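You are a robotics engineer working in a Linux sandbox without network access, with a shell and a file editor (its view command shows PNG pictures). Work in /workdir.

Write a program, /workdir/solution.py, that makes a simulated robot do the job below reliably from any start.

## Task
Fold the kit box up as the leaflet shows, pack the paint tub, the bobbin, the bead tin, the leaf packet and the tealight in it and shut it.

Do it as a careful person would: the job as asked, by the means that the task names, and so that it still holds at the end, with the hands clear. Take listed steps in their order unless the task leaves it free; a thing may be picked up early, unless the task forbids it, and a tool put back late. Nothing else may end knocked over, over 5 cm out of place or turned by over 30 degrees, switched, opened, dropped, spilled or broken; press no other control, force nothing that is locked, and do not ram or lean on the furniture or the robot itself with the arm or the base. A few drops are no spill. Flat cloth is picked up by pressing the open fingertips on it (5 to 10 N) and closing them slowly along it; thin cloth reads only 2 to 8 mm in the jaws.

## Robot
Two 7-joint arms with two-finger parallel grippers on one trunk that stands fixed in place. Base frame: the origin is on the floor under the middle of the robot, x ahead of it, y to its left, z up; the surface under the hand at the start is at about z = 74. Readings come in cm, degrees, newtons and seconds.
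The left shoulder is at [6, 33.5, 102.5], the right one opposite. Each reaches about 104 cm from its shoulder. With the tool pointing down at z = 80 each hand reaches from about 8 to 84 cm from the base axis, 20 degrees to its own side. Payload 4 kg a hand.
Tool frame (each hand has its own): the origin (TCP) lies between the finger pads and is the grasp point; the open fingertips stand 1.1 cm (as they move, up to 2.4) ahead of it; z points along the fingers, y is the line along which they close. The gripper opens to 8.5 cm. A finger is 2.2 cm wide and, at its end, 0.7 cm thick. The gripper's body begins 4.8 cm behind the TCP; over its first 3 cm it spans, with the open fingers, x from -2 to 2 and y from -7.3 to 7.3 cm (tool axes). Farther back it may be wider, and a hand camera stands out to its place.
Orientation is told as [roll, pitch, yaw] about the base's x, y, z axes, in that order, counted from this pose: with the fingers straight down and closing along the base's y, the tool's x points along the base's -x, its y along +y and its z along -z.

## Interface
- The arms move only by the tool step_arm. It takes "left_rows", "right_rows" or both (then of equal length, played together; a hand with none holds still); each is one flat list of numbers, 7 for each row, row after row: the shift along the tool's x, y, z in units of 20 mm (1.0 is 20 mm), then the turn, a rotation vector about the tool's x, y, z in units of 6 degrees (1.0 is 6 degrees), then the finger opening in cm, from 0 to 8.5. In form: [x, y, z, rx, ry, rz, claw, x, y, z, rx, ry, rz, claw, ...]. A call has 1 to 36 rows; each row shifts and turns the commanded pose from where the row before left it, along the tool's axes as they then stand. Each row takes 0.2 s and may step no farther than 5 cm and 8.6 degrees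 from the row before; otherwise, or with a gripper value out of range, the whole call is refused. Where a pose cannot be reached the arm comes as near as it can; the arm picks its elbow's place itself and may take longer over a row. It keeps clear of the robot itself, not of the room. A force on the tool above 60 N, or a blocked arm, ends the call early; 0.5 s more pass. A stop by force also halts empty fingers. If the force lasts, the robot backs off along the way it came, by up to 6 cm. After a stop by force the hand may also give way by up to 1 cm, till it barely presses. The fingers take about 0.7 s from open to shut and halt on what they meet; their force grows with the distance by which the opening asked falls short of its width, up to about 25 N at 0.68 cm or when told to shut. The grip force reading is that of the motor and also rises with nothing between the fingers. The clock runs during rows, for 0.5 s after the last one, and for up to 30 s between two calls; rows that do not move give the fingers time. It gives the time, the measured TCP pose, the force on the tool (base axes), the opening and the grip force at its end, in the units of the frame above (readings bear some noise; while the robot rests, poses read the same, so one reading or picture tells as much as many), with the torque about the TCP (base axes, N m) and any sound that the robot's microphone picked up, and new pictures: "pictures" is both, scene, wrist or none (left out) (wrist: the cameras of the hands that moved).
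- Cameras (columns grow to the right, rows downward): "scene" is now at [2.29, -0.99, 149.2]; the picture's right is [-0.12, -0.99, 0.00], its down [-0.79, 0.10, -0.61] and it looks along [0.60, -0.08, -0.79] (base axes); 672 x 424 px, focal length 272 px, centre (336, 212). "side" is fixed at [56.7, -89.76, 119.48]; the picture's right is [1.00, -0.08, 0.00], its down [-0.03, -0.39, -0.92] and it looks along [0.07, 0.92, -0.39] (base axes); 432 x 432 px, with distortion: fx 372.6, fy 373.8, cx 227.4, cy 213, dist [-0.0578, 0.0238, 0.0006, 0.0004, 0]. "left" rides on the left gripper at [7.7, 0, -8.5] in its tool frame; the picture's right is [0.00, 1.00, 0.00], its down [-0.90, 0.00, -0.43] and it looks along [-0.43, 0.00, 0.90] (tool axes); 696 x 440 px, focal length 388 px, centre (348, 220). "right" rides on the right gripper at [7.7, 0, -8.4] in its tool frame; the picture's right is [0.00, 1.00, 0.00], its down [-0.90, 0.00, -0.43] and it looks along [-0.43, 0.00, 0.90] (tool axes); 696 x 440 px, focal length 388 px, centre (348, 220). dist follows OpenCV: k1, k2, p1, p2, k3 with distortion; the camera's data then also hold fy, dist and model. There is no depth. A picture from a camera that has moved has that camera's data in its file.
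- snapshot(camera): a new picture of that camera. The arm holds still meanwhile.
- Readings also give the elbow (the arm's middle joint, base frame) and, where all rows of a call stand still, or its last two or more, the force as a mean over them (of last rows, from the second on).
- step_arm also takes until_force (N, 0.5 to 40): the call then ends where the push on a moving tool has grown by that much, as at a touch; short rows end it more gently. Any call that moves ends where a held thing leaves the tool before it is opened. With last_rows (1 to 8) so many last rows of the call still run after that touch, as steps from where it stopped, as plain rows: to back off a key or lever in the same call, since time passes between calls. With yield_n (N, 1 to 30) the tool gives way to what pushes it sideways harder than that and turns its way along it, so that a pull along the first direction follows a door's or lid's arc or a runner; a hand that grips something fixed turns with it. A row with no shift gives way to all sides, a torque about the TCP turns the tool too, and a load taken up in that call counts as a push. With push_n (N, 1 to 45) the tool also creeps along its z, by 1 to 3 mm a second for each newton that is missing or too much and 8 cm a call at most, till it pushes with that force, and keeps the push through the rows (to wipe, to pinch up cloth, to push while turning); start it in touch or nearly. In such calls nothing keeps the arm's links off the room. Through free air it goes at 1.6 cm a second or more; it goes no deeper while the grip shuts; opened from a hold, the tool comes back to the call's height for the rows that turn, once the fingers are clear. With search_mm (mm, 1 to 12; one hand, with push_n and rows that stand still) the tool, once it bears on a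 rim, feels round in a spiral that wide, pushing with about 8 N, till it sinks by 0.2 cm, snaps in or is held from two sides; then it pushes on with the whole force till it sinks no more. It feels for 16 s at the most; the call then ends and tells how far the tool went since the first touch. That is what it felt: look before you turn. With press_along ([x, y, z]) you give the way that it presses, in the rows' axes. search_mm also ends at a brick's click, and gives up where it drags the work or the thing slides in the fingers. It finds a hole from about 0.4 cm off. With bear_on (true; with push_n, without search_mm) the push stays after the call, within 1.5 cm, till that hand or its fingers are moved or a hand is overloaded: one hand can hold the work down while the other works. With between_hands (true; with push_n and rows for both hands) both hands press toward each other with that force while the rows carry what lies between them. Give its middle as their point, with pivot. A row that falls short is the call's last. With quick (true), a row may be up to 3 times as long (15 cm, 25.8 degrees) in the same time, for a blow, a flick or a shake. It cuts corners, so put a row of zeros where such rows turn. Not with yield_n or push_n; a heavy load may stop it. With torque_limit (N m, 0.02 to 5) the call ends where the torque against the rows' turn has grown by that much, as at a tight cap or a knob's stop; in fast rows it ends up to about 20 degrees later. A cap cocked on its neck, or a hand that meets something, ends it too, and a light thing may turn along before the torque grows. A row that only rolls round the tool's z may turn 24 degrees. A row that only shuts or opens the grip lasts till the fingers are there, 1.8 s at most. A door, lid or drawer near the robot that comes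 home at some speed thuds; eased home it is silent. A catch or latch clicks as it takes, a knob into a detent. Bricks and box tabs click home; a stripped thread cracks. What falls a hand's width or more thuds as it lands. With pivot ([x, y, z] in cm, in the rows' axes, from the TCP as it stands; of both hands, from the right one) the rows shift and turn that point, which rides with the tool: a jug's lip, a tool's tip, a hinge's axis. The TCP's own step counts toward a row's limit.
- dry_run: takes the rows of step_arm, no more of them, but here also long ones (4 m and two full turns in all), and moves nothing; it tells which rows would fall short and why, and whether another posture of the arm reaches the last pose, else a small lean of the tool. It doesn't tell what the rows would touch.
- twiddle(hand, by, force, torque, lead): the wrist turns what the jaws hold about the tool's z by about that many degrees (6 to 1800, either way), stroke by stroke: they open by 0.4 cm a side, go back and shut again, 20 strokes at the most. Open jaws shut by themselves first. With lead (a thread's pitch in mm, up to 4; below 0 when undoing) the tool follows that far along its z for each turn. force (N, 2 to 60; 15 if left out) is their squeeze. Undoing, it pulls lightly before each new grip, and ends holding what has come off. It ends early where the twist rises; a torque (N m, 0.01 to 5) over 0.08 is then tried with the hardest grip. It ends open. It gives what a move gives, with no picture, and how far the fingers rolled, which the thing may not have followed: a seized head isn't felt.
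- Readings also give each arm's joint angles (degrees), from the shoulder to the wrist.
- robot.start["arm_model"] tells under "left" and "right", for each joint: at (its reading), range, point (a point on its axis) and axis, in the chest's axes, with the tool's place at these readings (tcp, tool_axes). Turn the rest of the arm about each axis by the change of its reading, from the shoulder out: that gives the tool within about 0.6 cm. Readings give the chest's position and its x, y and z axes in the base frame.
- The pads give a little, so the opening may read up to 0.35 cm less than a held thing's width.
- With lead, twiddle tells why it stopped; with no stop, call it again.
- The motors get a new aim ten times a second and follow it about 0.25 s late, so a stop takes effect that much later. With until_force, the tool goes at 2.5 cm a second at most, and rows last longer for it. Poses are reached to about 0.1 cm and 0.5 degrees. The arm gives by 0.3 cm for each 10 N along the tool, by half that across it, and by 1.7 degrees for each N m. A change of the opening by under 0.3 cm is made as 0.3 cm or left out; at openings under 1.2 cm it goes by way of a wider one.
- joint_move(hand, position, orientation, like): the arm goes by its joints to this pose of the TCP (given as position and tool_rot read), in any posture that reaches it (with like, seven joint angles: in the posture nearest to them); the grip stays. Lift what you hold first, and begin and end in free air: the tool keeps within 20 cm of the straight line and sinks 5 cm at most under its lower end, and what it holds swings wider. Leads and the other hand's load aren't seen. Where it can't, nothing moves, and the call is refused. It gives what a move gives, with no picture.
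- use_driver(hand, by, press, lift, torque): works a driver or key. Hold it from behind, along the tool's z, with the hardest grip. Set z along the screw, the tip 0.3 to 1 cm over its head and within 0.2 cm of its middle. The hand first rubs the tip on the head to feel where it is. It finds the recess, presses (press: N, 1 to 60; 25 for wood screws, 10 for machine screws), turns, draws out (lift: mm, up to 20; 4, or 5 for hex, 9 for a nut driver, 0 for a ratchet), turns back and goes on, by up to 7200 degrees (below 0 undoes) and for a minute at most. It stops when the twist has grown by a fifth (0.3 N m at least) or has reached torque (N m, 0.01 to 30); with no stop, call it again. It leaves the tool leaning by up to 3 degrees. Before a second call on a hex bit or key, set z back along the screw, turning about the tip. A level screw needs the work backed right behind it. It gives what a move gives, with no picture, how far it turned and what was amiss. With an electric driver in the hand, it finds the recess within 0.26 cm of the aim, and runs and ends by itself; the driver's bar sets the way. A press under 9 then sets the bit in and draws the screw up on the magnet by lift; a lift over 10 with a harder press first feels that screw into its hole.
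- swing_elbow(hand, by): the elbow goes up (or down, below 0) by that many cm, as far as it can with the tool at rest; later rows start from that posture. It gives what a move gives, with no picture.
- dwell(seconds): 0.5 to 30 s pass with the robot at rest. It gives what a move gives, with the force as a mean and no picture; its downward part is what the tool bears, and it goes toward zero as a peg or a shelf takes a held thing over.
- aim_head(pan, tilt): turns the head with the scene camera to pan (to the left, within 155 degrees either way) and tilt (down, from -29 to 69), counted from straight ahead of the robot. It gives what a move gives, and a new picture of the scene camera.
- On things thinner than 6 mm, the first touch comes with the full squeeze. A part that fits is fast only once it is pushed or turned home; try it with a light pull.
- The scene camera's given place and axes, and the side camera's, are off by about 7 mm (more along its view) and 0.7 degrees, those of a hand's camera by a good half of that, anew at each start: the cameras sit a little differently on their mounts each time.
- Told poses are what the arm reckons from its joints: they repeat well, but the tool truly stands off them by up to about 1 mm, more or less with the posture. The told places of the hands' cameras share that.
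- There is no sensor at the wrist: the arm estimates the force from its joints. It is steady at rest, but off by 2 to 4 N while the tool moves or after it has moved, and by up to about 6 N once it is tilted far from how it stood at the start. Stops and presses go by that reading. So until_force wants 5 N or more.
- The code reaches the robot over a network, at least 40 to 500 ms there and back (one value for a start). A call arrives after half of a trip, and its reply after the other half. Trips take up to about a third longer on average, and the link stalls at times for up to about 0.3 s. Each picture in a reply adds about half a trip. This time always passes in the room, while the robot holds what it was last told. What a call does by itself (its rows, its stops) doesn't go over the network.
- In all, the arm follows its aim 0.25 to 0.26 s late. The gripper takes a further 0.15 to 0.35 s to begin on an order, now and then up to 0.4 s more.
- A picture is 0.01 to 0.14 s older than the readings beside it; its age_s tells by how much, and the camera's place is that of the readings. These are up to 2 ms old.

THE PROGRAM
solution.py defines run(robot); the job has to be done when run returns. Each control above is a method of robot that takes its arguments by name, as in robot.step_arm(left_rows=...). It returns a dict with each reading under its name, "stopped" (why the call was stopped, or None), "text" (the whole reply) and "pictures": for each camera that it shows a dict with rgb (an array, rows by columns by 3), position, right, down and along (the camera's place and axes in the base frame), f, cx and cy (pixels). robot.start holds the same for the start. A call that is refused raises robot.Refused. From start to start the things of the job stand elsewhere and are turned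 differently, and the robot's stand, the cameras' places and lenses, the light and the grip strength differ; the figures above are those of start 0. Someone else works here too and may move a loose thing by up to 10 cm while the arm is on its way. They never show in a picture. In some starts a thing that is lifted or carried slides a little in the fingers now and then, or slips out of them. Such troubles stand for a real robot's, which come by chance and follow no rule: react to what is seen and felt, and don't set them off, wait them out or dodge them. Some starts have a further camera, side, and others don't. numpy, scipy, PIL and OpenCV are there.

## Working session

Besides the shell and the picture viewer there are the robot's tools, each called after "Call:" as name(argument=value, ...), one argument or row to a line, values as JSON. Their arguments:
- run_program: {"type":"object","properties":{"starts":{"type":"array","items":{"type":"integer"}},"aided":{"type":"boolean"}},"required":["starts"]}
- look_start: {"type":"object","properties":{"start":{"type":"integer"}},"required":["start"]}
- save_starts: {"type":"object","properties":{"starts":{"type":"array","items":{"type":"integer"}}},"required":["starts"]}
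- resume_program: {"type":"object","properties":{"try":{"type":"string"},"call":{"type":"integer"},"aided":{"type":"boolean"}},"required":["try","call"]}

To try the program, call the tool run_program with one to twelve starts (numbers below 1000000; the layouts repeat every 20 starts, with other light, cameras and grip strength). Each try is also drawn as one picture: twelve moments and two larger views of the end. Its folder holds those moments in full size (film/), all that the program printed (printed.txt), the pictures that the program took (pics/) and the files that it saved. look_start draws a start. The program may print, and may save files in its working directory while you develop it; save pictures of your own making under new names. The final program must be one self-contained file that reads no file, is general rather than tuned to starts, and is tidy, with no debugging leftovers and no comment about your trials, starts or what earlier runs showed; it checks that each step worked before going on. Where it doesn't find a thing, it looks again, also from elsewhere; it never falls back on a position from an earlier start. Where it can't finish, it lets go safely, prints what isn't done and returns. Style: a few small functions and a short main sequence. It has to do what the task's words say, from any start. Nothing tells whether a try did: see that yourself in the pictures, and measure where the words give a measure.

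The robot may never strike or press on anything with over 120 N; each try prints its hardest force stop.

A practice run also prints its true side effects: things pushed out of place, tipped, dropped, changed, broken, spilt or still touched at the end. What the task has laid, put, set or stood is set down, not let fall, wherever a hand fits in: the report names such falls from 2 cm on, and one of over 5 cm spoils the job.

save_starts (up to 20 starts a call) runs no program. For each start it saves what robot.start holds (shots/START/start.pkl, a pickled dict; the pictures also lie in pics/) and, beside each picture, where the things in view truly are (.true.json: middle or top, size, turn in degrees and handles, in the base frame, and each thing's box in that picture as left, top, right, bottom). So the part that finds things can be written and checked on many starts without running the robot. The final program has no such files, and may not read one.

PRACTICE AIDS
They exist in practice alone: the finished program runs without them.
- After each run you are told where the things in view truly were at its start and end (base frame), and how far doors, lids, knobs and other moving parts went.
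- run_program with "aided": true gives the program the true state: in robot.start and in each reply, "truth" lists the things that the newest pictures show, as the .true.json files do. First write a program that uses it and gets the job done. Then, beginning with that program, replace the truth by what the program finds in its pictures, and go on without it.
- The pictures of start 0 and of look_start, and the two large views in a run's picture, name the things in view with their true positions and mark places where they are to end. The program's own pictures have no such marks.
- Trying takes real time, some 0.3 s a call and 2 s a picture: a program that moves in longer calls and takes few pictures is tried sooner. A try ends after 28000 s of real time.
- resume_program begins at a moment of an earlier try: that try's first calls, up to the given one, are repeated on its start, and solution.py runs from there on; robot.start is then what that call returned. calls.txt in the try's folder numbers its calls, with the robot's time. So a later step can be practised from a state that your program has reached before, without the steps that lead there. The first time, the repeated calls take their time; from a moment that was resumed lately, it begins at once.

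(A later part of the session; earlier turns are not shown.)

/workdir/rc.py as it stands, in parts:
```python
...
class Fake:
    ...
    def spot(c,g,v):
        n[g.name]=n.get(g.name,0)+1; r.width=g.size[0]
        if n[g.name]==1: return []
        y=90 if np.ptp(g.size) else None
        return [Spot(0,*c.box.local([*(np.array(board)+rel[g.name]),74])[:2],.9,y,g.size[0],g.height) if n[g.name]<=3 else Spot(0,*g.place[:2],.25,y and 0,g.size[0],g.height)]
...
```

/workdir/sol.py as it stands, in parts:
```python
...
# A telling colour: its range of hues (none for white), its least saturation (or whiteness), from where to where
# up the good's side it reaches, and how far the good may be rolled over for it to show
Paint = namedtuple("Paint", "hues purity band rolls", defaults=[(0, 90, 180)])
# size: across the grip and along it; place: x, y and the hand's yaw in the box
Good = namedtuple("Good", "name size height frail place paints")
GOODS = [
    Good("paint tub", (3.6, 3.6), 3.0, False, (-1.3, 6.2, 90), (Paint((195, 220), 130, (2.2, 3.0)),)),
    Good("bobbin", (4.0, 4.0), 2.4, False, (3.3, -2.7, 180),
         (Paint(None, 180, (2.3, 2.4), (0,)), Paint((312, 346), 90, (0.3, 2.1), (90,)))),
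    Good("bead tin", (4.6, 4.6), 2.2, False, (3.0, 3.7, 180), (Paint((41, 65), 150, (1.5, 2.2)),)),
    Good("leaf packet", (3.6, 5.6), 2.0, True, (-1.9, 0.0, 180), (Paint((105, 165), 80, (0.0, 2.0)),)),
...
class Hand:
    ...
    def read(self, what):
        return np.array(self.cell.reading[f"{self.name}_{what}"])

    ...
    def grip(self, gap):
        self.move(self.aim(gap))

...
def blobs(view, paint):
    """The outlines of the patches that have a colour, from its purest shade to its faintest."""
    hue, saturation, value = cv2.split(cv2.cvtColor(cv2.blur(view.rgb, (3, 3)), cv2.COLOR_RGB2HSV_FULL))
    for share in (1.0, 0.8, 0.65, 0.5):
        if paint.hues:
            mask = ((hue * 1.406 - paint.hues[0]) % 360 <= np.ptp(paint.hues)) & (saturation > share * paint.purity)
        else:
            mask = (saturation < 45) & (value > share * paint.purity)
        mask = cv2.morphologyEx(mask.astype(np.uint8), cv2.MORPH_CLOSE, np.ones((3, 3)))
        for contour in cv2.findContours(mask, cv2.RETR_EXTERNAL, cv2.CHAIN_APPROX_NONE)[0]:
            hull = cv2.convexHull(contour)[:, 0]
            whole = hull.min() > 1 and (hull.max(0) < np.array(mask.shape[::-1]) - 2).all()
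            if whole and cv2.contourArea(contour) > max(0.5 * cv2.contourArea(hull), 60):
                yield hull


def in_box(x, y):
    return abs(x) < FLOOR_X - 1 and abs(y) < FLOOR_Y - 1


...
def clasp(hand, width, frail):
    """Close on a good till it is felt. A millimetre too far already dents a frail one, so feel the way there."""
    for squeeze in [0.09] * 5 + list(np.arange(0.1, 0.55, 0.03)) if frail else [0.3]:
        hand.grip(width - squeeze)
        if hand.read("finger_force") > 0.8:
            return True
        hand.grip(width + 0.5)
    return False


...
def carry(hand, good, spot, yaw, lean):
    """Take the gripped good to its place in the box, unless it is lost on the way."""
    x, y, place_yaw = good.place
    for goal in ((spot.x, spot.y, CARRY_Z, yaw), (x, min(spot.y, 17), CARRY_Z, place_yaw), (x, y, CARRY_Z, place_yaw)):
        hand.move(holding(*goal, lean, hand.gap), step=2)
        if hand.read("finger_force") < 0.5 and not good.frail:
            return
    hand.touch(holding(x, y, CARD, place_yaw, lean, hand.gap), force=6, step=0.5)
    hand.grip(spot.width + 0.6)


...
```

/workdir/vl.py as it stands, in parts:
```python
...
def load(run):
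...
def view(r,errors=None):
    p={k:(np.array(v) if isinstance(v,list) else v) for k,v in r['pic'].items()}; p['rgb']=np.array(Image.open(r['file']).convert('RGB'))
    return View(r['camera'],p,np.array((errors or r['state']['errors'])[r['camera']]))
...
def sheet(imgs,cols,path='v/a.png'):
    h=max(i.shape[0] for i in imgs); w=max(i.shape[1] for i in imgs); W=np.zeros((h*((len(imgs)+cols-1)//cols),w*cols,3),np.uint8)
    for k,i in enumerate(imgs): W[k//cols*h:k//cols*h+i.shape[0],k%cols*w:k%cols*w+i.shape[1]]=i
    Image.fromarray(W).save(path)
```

View /workdir/v/a.png

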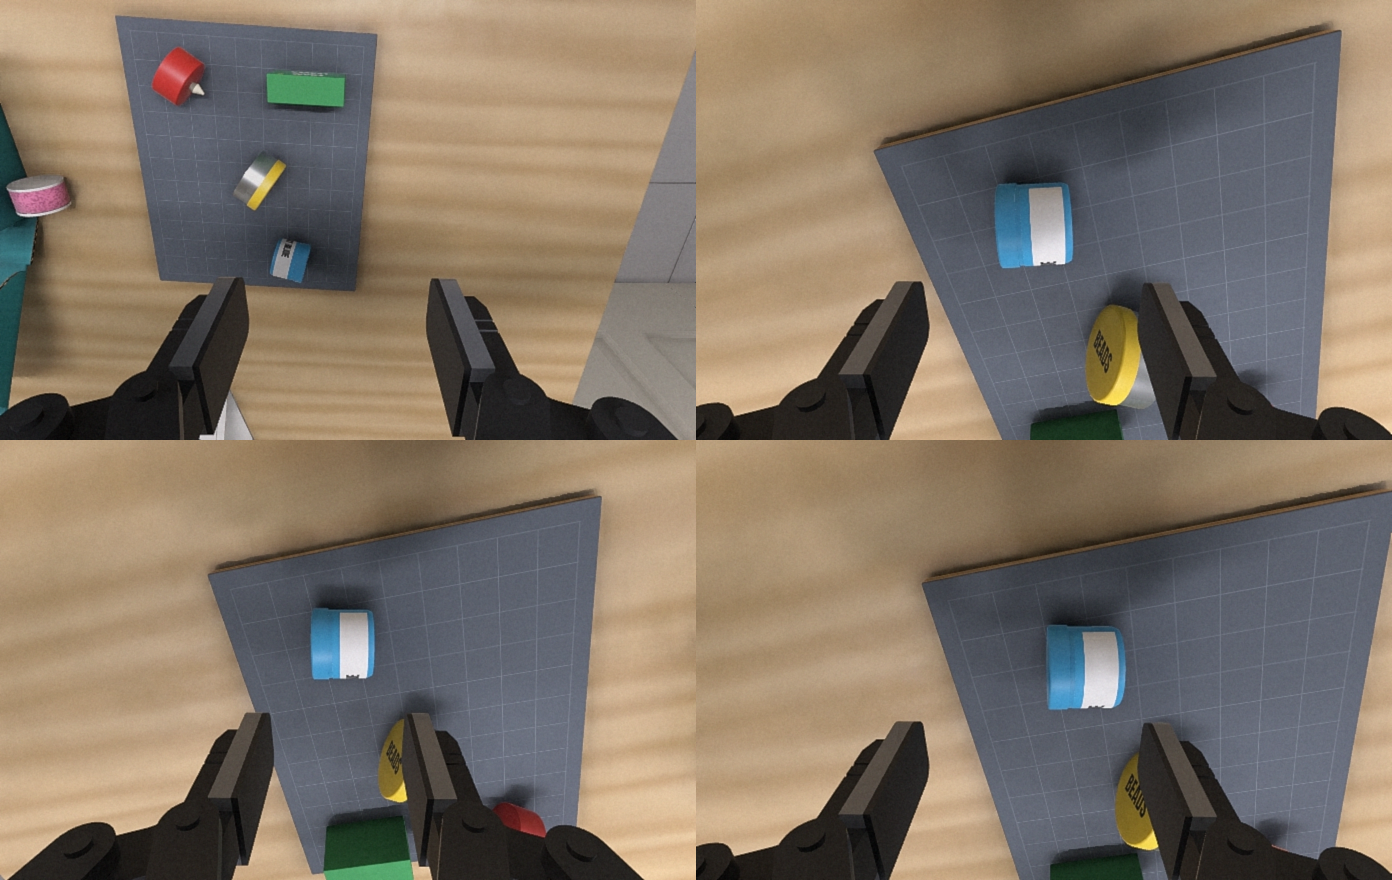

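```bash
cd /workdir && cp sol.py sol_v5.py && python3 - <<'E'
s=open('sol.py').read()
s=s.replace('''# up the good's side it reaches, and how far the good may be rolled over for it to show
Paint = namedtuple("Paint", "hues purity band rolls", defaults=[(0, 90, 180)])''','''# up the good's side it reaches, how far the good may be rolled over for it to show, and the gap in pixels that
# a label may leave in it
Paint = namedtuple("Paint", "hues purity band rolls gap", defaults=[(0, 90, 180), 3])''')
s=s.replace('''    Good("paint tub", (3.6, 3.6), 3.0, False, (-1.3, 6.2, 90), (Paint((195, 220), 130, (2.2, 3.0)),)),''','''    Good("paint tub", (3.6, 3.6), 3.0, False, (-1.3, 6.2, 90),
         (Paint((195, 220), 130, (2.2, 3.0), (0,)), Paint((195, 220), 130, (0.0, 3.0), (90, 180), 45))),''')
s=s.replace("cv2.MORPH_CLOSE, np.ones((3, 3)))","cv2.MORPH_CLOSE, np.ones((paint.gap, paint.gap)))")
s=s.replace("if frail else [0.3]:","if frail else [0.3, 0.7, 1.1]:")
s=s.replace("    hand.grip(spot.width + 0.6)\n","    hand.grip(hand.read(\"grip_width\") + 0.6)\n")
open('sol.py','w').write(s)
E
python3 x/v11.py 82.26 2>&1 | grep -E "tub|\|" | cut -c1-200; ls runs 2>/dev/null | tail -30; cat rd.py
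```

```text
82.26 379 paint tub 88 [ 0.16 10.98 33.99  0.9 ] (162, 3.0, 3.6) [11.1 34.   2.7] -25.0
82.26 380 paint tub 88 [ 0.16 10.97 33.97  0.9 ] (162, 3.0, 3.6) [11.1 34.   2.7] -25.0
82.26 382 paint tub 88 [ 0.3  10.76 33.7   0.9 ] (342, 3.0, 3.6) [11.1 34.   2.7] -25.0
82.26 383 paint tub 88 [ 0.29 10.76 33.7   0.9 ] (342, 3.0, 3.6) [11.1 34.   2.7] -25.0
82.26 384 paint tub 88 [ 0.3  10.76 33.71  0.9 ] (342, 3.0, 3.6) [11.1 34.   2.7] -25.0
82.26 385 paint tub 88 [ 0.3  10.76 33.71  0.9 ] (162, 3.0, 3.6) [11.1 34.   2.7] -25.0
82.26 387 paint tub 88 [ 0.12 11.04 33.9   0.9 ] (168, 3.0, 3.6) [11.1 34.   2.7] -25.0
82.26 393 paint tub 88 [ 0.13 11.04 33.89  0.9 ] (168, 3.0, 3.6) [11.1 34.   2.7] -25.0
82.26 395 paint tub 88 [ 0.13 11.09 33.92  0.9 ] (348, 3.0, 3.6) [11.1 34.   2.7] -25.0
82.26 401 paint tub 88 [ 0.13 11.02 33.92  0.9 ] (348, 3.0, 3.6) [11.  34.   2.7] -27.0
82.26 403 paint tub 88 [ 0.13 11.04 33.94  0.9 ] (168, 3.0, 3.6) [11.  34.   2.7] -27.0
82.26 409 paint tub 88 [ 0.13 11.   33.93  0.9 ] (348, 3.0, 3.6) [11.  34.   2.7] -27.0
82.26 411 paint tub 88 [ 0.13 10.96 34.01  0.9 ] (345, 3.0, 3.6) [11.  34.   2.7] -27.0
82.26 417 paint tub 88 [ 0.13 11.04 34.85  0.9 ] (0, 3.0, 3.6) [11.1 34.8  2.7] -12.0
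82.26 431 paint tub 88 [ 0.13 10.99 34.72  0.9 ] (180, 3.0, 3.6) [11.1 34.8  2.7] -12.0
82.26 465 paint tub 88 [ 0.32 -1.62 -5.81  0.25] (96, 3.0, 3.6) [11.1 34.8  2.7] -12.0
82.26 469 paint tub 88 [ 0.45 10.62 34.45  0.9 ] (9, 3.0, 3.6) [11.1 34.8  2.7] -12.0
82.26 470 paint tub 88 [ 0.44 10.64 34.47  0.9 ] (6, 3.0, 3.6) [11.1 34.8  2.7] -12.0
82.26 472 paint tub 88 [ 0.45 10.61 34.47  0.9 ] (186, 3.0, 3.6) [11.1 34.8  2.7] -12.0
82.26 474 paint tub 88 [ 0.27 -1.18 -6.14  0.25] (267, 3.0, 3.6) [11.1 34.8  2.7] -12.0
82.26 477 paint tub 88 [ 0.32 -1.28 -6.23  0.25] (93, 3.0, 3.6) [11.1 34.8  2.7] -12.0
82.26 479 paint tub 88 [ 0.12 11.08 34.76  0.9 ] (183, 3.0, 3.6) [11.1 34.8  2.7] -12.0
82.26 483 paint tub 88 [ 0.11 11.09 34.78  0.9 ] (3, 3.0, 3.6) [11.1 34.8  2.7] -12.0
82.26 485 paint tub 88 [ 0.13 11.03 34.85  0.9 ] (180, 3.0, 3.6) [11.1 34.8  2.7] -12.0
82.26 491 paint tub 88 [ 0.13 11.05 35.43  0.9 ] (177, 3.0, 3.6) [11.1 35.5  2.7] -12.0
82.26 493 paint tub 88 [ 0.13 11.11 35.42  0.9 ] (183, 3.0, 3.6) [11.1 35.5  2.7] -12.0
82.26 499 paint tub 88 [ 0.13 11.11 35.42  0.9 ] (183, 3.0, 3.6) [11.1 35.5  2.7] -12.0
82.26 501 paint tub 88 [ 0.14 11.03 35.46  0.9 ] (357, 3.0, 3.6) [11.1 35.5  2.7] -12.0
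82.26 507 paint tub 88 [ 0.13 11.07 36.09  0.9 ] (177, 3.0, 3.6) [11.1 36.2  2.7] -12.0
82.26 511 paint tub 88 [ 0.43 10.51 36.19  0.9 ] (354, 3.0, 3.6) [11.1 36.2  2.7] -12.0
82.26 512 paint tub 88 [ 0.43 10.5  36.19  0.9 ] (354, 3.0, 3.6) [11.1 36.2  2.7] -12.0
82.26 514 paint tub 88 [ 0.45 10.51 36.22  0.9 ] (354, 3.0, 3.6) [11.1 36.2  2.7] -12.0
82.26 516 paint tub 88 [ 0.3  -1.12 -6.06  0.25] (180, 3.0, 3.6) [11.1 36.2  2.7] -12.0
82.26 517 paint tub 88 [ 0.3  -1.03 -6.    0.25] (180, 3.0, 3.6) [11.1 36.2  2.7] -12.0
82.26 518 paint tub 88 [ 0.31 -1.07 -6.01  0.25] (180, 3.0, 3.6) [11.1 36.2  2.7] -12.0
82.26 519 paint tub 88 [ 0.3  -1.1  -6.02  0.25] (180, 3.0, 3.6) [11.1 36.2  2.7] -12.0
82.26 521 paint tub 88 [ 0.13 11.06 36.14  0.9 ] (357, 3.0, 3.6) [11.1 36.2  2.7] -12.0
82.26 527 paint tub 88 [ 0.13 10.97 36.81  0.9 ] (192, 3.0, 3.6) [11.  36.8  2.7] 3.0
82.26 529 paint tub 88 [ 0.13 10.94 36.83  0.9 ] (12, 3.0, 3.6) [11.  36.8  2.7] 3.0
82.26 535 paint tub 88 [ 0.13 10.81 37.48  0.9 ] (12, 3.0, 3.6) [10.9 37.5  2.7] 2.0
82.26 537 paint tub 88 [ 0.13 10.9  37.44  0.9 ] (198, 3.0, 3.6) [10.9 37.5  2.7] 2.0
82.26 543 paint tub 88 [ 0.13 10.91 37.45  0.9 ] (18, 3.0, 3.6) [10.9 37.5  2.7] 2.0
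82.26 545 paint tub 88 [ 0.12 10.8  37.52  0.9 ] (12, 3.0, 3.6) [10.9 37.5  2.7] 2.0
82.26 551 paint tub 88 [ 0.14 10.6  38.13  0.9 ] (192, 3.0, 3.6) [10.7 38.2  2.7] 3.0
paint tub   ok   5  26   2   1   4   6 | stance   0   0   0   0   0   0 | rough   0   0   0   0   0   0 | BAD   0   0   0   0   7   0 | [0.06 0.11 0.12]
bobbin      ok   0   6   8   5  12   0 | stance   0   0   0   0   0   0 | rough   0   0   0   0   0   0 | BAD   0   0   0   0   0   6 | [0.1 0.1 0.1]
bead tin    ok   7  20   1   4   1   0 | stance   0   0   0   0   0   0 | rough   0   4   0   0   0   0 | BAD   0   0   0   0   0   0 | [0.13 0.13 0.13]
leaf packet ok   4  10   8   1   0   1 | stance   0   0   0   0   0   0 | rough   0   6   0   0   0   0 | BAD   0   0   0   0   0   0 | [0.14 0.14 0.14]
tealight    ok   1   7   6   0   0   0 | stance   0   0   0   0   0   0 | rough   1  13   1   0   0   0 | BAD   0   0   0   0   0   0 | [1.15 1.15 1.15]
070_start5
071_start1
071_start10
071_start12
071_start5
072_start1
072_start11
072_start13
072_start14
072_start19
072_start4
072_start7
072_start8
073_start11
074_start11
075_start11
076_start20
076_start22
076_start23
076_start26
076_start35
076_start36
076_start37
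076_start38
077_start22
078_start22
079_start26
080_start26
081_start26
082_start26
import glob
def rdir(run):
    """'61' -> first dir of run 61; '61.3' -> start 3 of run 61"""
    run=str(run); n,_,s=run.partition('.')
    return sorted(glob.glob(f'runs/{int(n):03d}_start{s}' if s else f'runs/{int(n):03d}_*'))[0]
```

```bash
cd /workdir && cat > x/v13.py <<'E'
import sys; sys.path.insert(0,'.')
from vl import *
R={r['call']:r for r in load(sys.argv[1])}; ims=[]
for c in sys.argv[2:]:
    v=view(R[int(c)]); im=v.rgb.copy()
    h,s,val=cv2.split(cv2.cvtColor(cv2.blur(v.rgb,(3,3)),cv2.COLOR_RGB2HSV_FULL))
    im[((h*1.406-195)%360<=25)&(s>65)]=(255,0,255)
    for hull in blobs(v,GOODS[0].paints[1]): cv2.polylines(im,[hull],True,(255,255,0),1)
    ims.append(im)
sheet(ims,2)
E
python3 x/v13.py 82.26 474 516 382 469; (time python3 x/v11.py 76.20 76.22 76.23 76.26 76.35 76.36 76.37 76.38 72.1 72.4 72.7 72.8 72.11 72.13 72.14 72.19 2>&1 | grep -E "tub|\|" | cut -c1-200)
```

```text
76.35 289 paint tub 0 [ 0.07 14.42 34.93  0.9 ] (None, 3.6, 3.0) [14.8 35.4  2.3] -90.0
76.35 291 paint tub 0 [ 0.07 14.42 34.93  0.9 ] (None, 3.6, 3.0) [14.8 35.4  2.3] -90.0
76.35 293 paint tub 0 [ 0.08 14.41 34.92  0.9 ] (None, 3.6, 3.0) [14.8 35.4  2.3] -90.0
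76.35 295 paint tub 0 [ 0.07 14.41 34.92  0.9 ] (None, 3.6, 3.0) [14.8 35.4  2.3] -90.0
72.11 284 paint tub 0 [ 0.1   9.86 33.99  0.9 ] (None, 3.6, 3.0) [10.3 34.6  2.4] -90.0
paint tub   ok  98  28  19  10   8  16 | stance   0   0   0   0   3   0 | rough   4   1   0   0   1  10 | BAD   0   0   0   0   0   0 | [0.13 0.16 0.16]
bobbin      ok 145   2   1   1   5   0 | stance   0   0   0   0   0   0 | rough   0   0   0   0   0  10 | BAD   0   0   0   0   1  33 | [0.07 0.18 0.49]
bead tin    ok 171   1   3   1   7   9 | stance   0   0   0   0   0   0 | rough   0   0   0   0   0   6 | BAD   0   0   0   0   0   0 | [0.1  0.19 0.28]
leaf packet ok  85   9  13   2   5   5 | stance   0   0   0   0   0   0 | rough   0   0   0   0   0   2 | BAD   0   0   0   0   0   0 | [0.11 0.18 0.21]
tealight    ok 120  12   3   4   1   0 | stance   0   0   0   0   0   0 | rough   0   0   0   0   2   2 | BAD   0   0   0   0   0   0 | [0.05 0.16 0.2 ]
real	1m18.316s
user	1m15.756s
sys	0m3.169s
```

View /workdir/v/a.png

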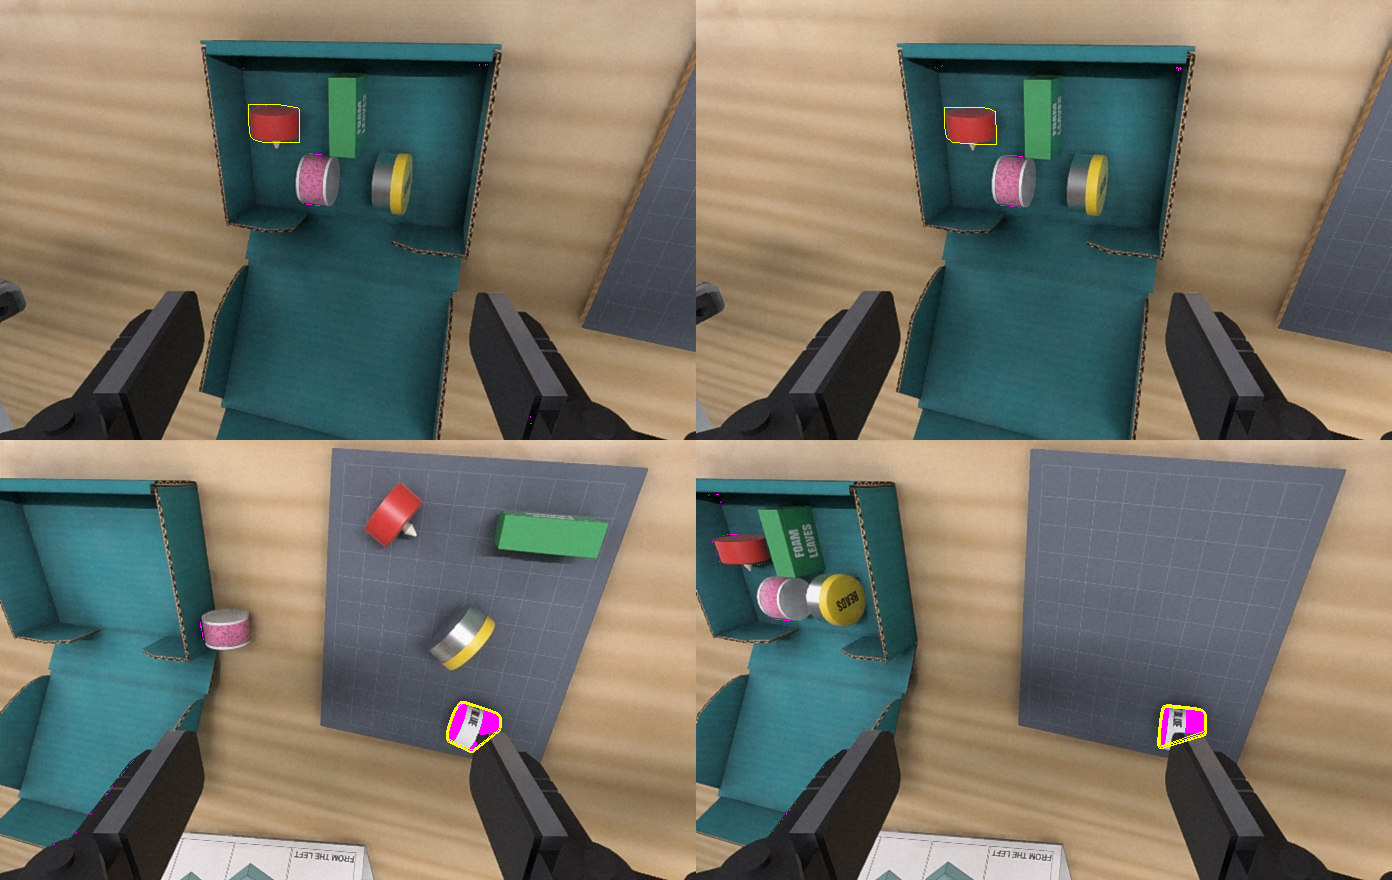

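```bash
cd /workdir && python3 - <<'E'
s=open('sol.py').read()
old=s[s.index("        mask = cv2.morphologyEx(mask.astype"):s.index("def in_box")]
new='''        joined = cv2.morphologyEx(mask.astype(np.uint8), cv2.MORPH_CLOSE, np.ones((paint.gap, paint.gap)))
        for contour in cv2.findContours(joined, cv2.RETR_EXTERNAL, cv2.CHAIN_APPROX_NONE)[0]:
            hull = cv2.convexHull(contour)[:, 0]
            (left, top), (right, bottom), area = hull.min(0), hull.max(0), cv2.contourArea(hull)
            whole = min(left, top, mask.shape[1] - right, mask.shape[0] - bottom) > 2
            filled = cv2.contourArea(contour) > 0.5 * area and mask[top:bottom, left:right].sum() > 0.3 * area
            if whole and filled and area > 60:
                yield hull


'''
s=s.replace(old,new)
open('sol.py','w').write(s)
E
python3 x/v11.py 82.26 2>&1 | grep -E "\|" | cut -c1-200;  python3 x/v11.py 76.20 76.22 76.23 76.26 76.35 76.36 76.37 76.38 72.1 72.4 72.7 72.8 72.11 72.13 72.14 72.19 2>&1 | grep -E "\|" | cut -c1-200; python3 rc.py | tail -3; ./mkd.py from=76.26:318 test=x/p10.py
```

```text
paint tub   ok   5  26   2   1   4   6 | stance   0   0   0   0   0   0 | rough   0   0   0   0   0   0 | BAD   0   0   0   0   0   0 | [0.06 0.11 0.12]
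bobbin      ok   0   6   8   5  12   0 | stance   0   0   0   0   0   0 | rough   0   0   0   0   0   0 | BAD   0   0   0   0   0   6 | [0.1 0.1 0.1]
bead tin    ok   7  20   1   4   1   0 | stance   0   0   0   0   0   0 | rough   0   4   0   0   0   0 | BAD   0   0   0   0   0   0 | [0.13 0.13 0.13]
leaf packet ok   4  10   8   1   0   1 | stance   0   0   0   0   0   0 | rough   0   6   0   0   0   0 | BAD   0   0   0   0   0   0 | [0.14 0.14 0.14]
tealight    ok   1   7   6   0   0   0 | stance   0   0   0   0   0   0 | rough   1  13   1   0   0   0 | BAD   0   0   0   0   0   0 | [1.15 1.15 1.15]
paint tub   ok  98  28  19  10   7  16 | stance   0   0   0   0   3   0 | rough   4   1   0   0   1  10 | BAD   0   0   0   0   0   0 | [0.13 0.16 0.16]
bobbin      ok 145   2   1   1   5   0 | stance   0   0   0   0   0   0 | rough   0   0   0   0   0  10 | BAD   0   0   0   0   1  32 | [0.07 0.18 0.49]
bead tin    ok 170   2   3   1   7   9 | stance   0   0   0   0   0   0 | rough   0   0   0   0   0   6 | BAD   0   0   0   0   0   0 | [0.1  0.19 0.28]
leaf packet ok  85   9  13   2   5   5 | stance   0   0   0   0   0   0 | rough   0   0   0   0   0   2 | BAD   0   0   0   0   0   0 | [0.11 0.18 0.21]
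tealight    ok 120  12   3   4   1   0 | stance   0   0   0   0   0   0 | rough   0   0   0   0   2   2 | BAD   0   0   0   0   0   0 | [0.05 0.16 0.2 ]
12 (42.5, -8.0) 2450 {}
14 (42.5, -13.0) 2450 {}
19 (47.5, -23.0) 2457 {}
resume 076_start26 call 318
```

```bash
cd /workdir && tail -3 solution.py | cut -c1-200 && grep -n "joined" sol.py
```

```text
TEST = [prepare, pack_goods, shut_box]

CONF = {'dump': 1, 'state': {'box': [45.329677364809505, -29.056339464113858, 0.03215456228173316, 73.99738784795564], 'rims': [['tray foot', -1], ['tray foot', 1], ['tray top', -1], ['tray top', 1]],
789:        joined = cv2.morphologyEx(mask.astype(np.uint8), cv2.MORPH_CLOSE, np.ones((paint.gap, paint.gap)))
790:        for contour in cv2.findContours(joined, cv2.RETR_EXTERNAL, cv2.CHAIN_APPROX_NONE)[0]:
```

Call:
resume_program(
  try="076_start26",
  call=318,
  aided=true,
)

```text
start 26: the program ran to its end; ended at 1179 s after 199 calls; force stops 0; side effects: none; picture: runs/083_start26/film.png
truly, at the start (base frame, cm): kit box middle [47.5, -28.0, 74.1], turned -90.0 degrees; paint tub middle [56.4, 6.3, 76.4], turned -94.0 degrees; kit box inside top [47.7, -28.0, 74.3], turned -90.0 degrees; bobbin middle [55.8, -3.7, 76.1], turned -94.0 degrees; bead tin middle [48.6, 1.7, 76.0], turned -94.0 degrees; leaf packet middle [41.4, 7.2, 75.9], turned -94.0 degrees; tealight middle [40.8, -3.3, 76.4], turned -94.0 degrees; kit box right side middle [47.5, -40.1, 74.1], turned to 0.0 degrees (shut 90.0, open 0.0); kit box right back ear middle [57.1, -40.1, 74.1], turned to 0.0 degrees (shut 90.0, open 0.0); goods work board middle [48.6, 1.7, 74.4], turned -94.0 degrees; kit box back wall middle [57.2, -28.0, 74.1], turned to -0.0 degrees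 (shut 90.0, open 0.0); kit box right lid wing middle [66.6, -39.0, 74.1], turned to 0.0 degrees (shut 90.0, open 0.0); kit box right front ear middle [37.8, -40.1, 74.1], turned to -0.0 degrees (shut 90.0, open 0.0); kit box front wall middle [37.9, -28.0, 74.1], turned to -0.0 degrees (shut 90.0, open 0.0); kit box lid middle [66.3, -28.0, 74.1], turned to 0.0 degrees (shut 90.0, open 0.0); kit box wall top middle [35.1, -28.0, 74.1], turned to -0.0 degrees (shut 90.0, open 0.0)
truly, at the end (base frame, cm): kit box middle [45.6, -29.2, 74.1], turned -90.0 degrees; paint tub middle [44.1, -22.6, 76.1], turned -124.0 degrees; kit box inside top [45.7, -29.2, 74.3], turned -90.0 degrees; bead tin middle [48.2, -25.5, 76.6], turned -17.0 degrees; leaf packet middle [43.3, -29.1, 76.1], turned -180.0 degrees; tealight middle [44.6, -35.1, 76.2], turned -86.0 degrees; kit box left lid wing middle [46.0, -19.9, 77.2], turned to 88.7 degrees (shut 90.0, open 0.0); kit box left side middle [45.6, -19.5, 76.6], turned to 89.3 degrees (shut 90.0, open 0.0); kit box wall top middle [38.7, -29.1, 79.1], turned to 86.9 degrees (shut 90.0, open 0.0); kit box lid middle [46.3, -29.2, 79.0], turned to 92.7 degrees (shut 90.0, open 0.0); kit box right lid wing middle [46.0, -38.4, 77.2], turned to 88.8 degrees (shut 90.0, open 0.0); kit box left back ear middle [52.4, -22.2, 76.6], turned to 89.5 degrees (shut 90.0, open 0.0); kit box right side middle [45.6, -38.8, 76.6], turned to 89.3 degrees (shut 90.0, open 0.0); kit box lid flap middle [39.5, -29.2, 77.0], turned to 85.6 degrees (shut 90.0, open 0.0); kit box inner wall middle [39.0, -29.2, 76.7], turned to 93.6 degrees (shut 90.0, open 0.0); kit box front wall middle [38.4, -29.1, 76.6], turned to 89.5 degrees (shut 90.0,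 open 0.0)
truly, parts that move: kit box right side turns from 90 (shut) to 0 (open) degrees: 0 at the start, 0 to 89.3 on the way, 89.3 at the end; kit box right back ear turns from 90 (shut) to 0 (open) degrees: 0 at the start, 0 to 88.2 on the way, 88.2 at the end; kit box back wall turns from 90 (shut) to 0 (open) degrees: -0 at the start, -0 to 35.2 on the way, 35.2 at the end; kit box right lid wing turns from 90 (shut) to 0 (open) degrees: 0 at the start, 0 to 89.5 on the way, 88.8 at the end; kit box right front ear turns from 90 (shut) to 0 (open) degrees: -0 at the start, -0 to 89.6 on the way, 89.6 at the end; kit box front wall turns from 90 (shut) to 0 (open) degrees: -0 at the start, -0 to 90.5 on the way, 89.5 at the end; kit box lid turns from 90 (shut) to 0 (open) degrees: 0 at the start, -1 to 92.8 on the way, 92.7 at the end; kit box wall top turns from 90 (shut) to 0 (open) degrees: -0 at the start, -0 to 86.9 on the way, 86.9 at the end
```

```bash
cd /workdir && ./mkd.py && cat sm.py
```

```text
#!/usr/bin/env python3
"""sm.py FIRST [LAST]: one-line summaries of runs"""
import sys,glob,re
a=int(sys.argv[1]); b=int(sys.argv[2]) if len(sys.argv)>2 else 9999
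for d in sorted(glob.glob('runs/*')):
    if not a<=int(d[5:8])<=b: continue
    try: L=open(d+'/log.txt').read().split('\n')
    except FileNotFoundError: print(d,'no log'); continue
    prev={}; out=[]
    for l in L:
        if l.startswith('===='):
            ang=dict(re.findall(r'([A-Z]+)=(-?\d+)',l)); ch=[f'{k}{v}' for k,v in ang.items() if abs(int(v)-int(prev.get(k,0)))>2]; prev.update({k:v for k,v in ang.items() if k+v in ch})
            out.append(' '.join(ch)+' >'+l.split()[1].replace('fold_','')[:5]+':'+re.search(r'call (\d+)',l).group(1))
        elif l.startswith(('TROUBLE','REFUSED','NOTE')): out.append(l[:110])
    print(d[5:],' '.join(out))
```

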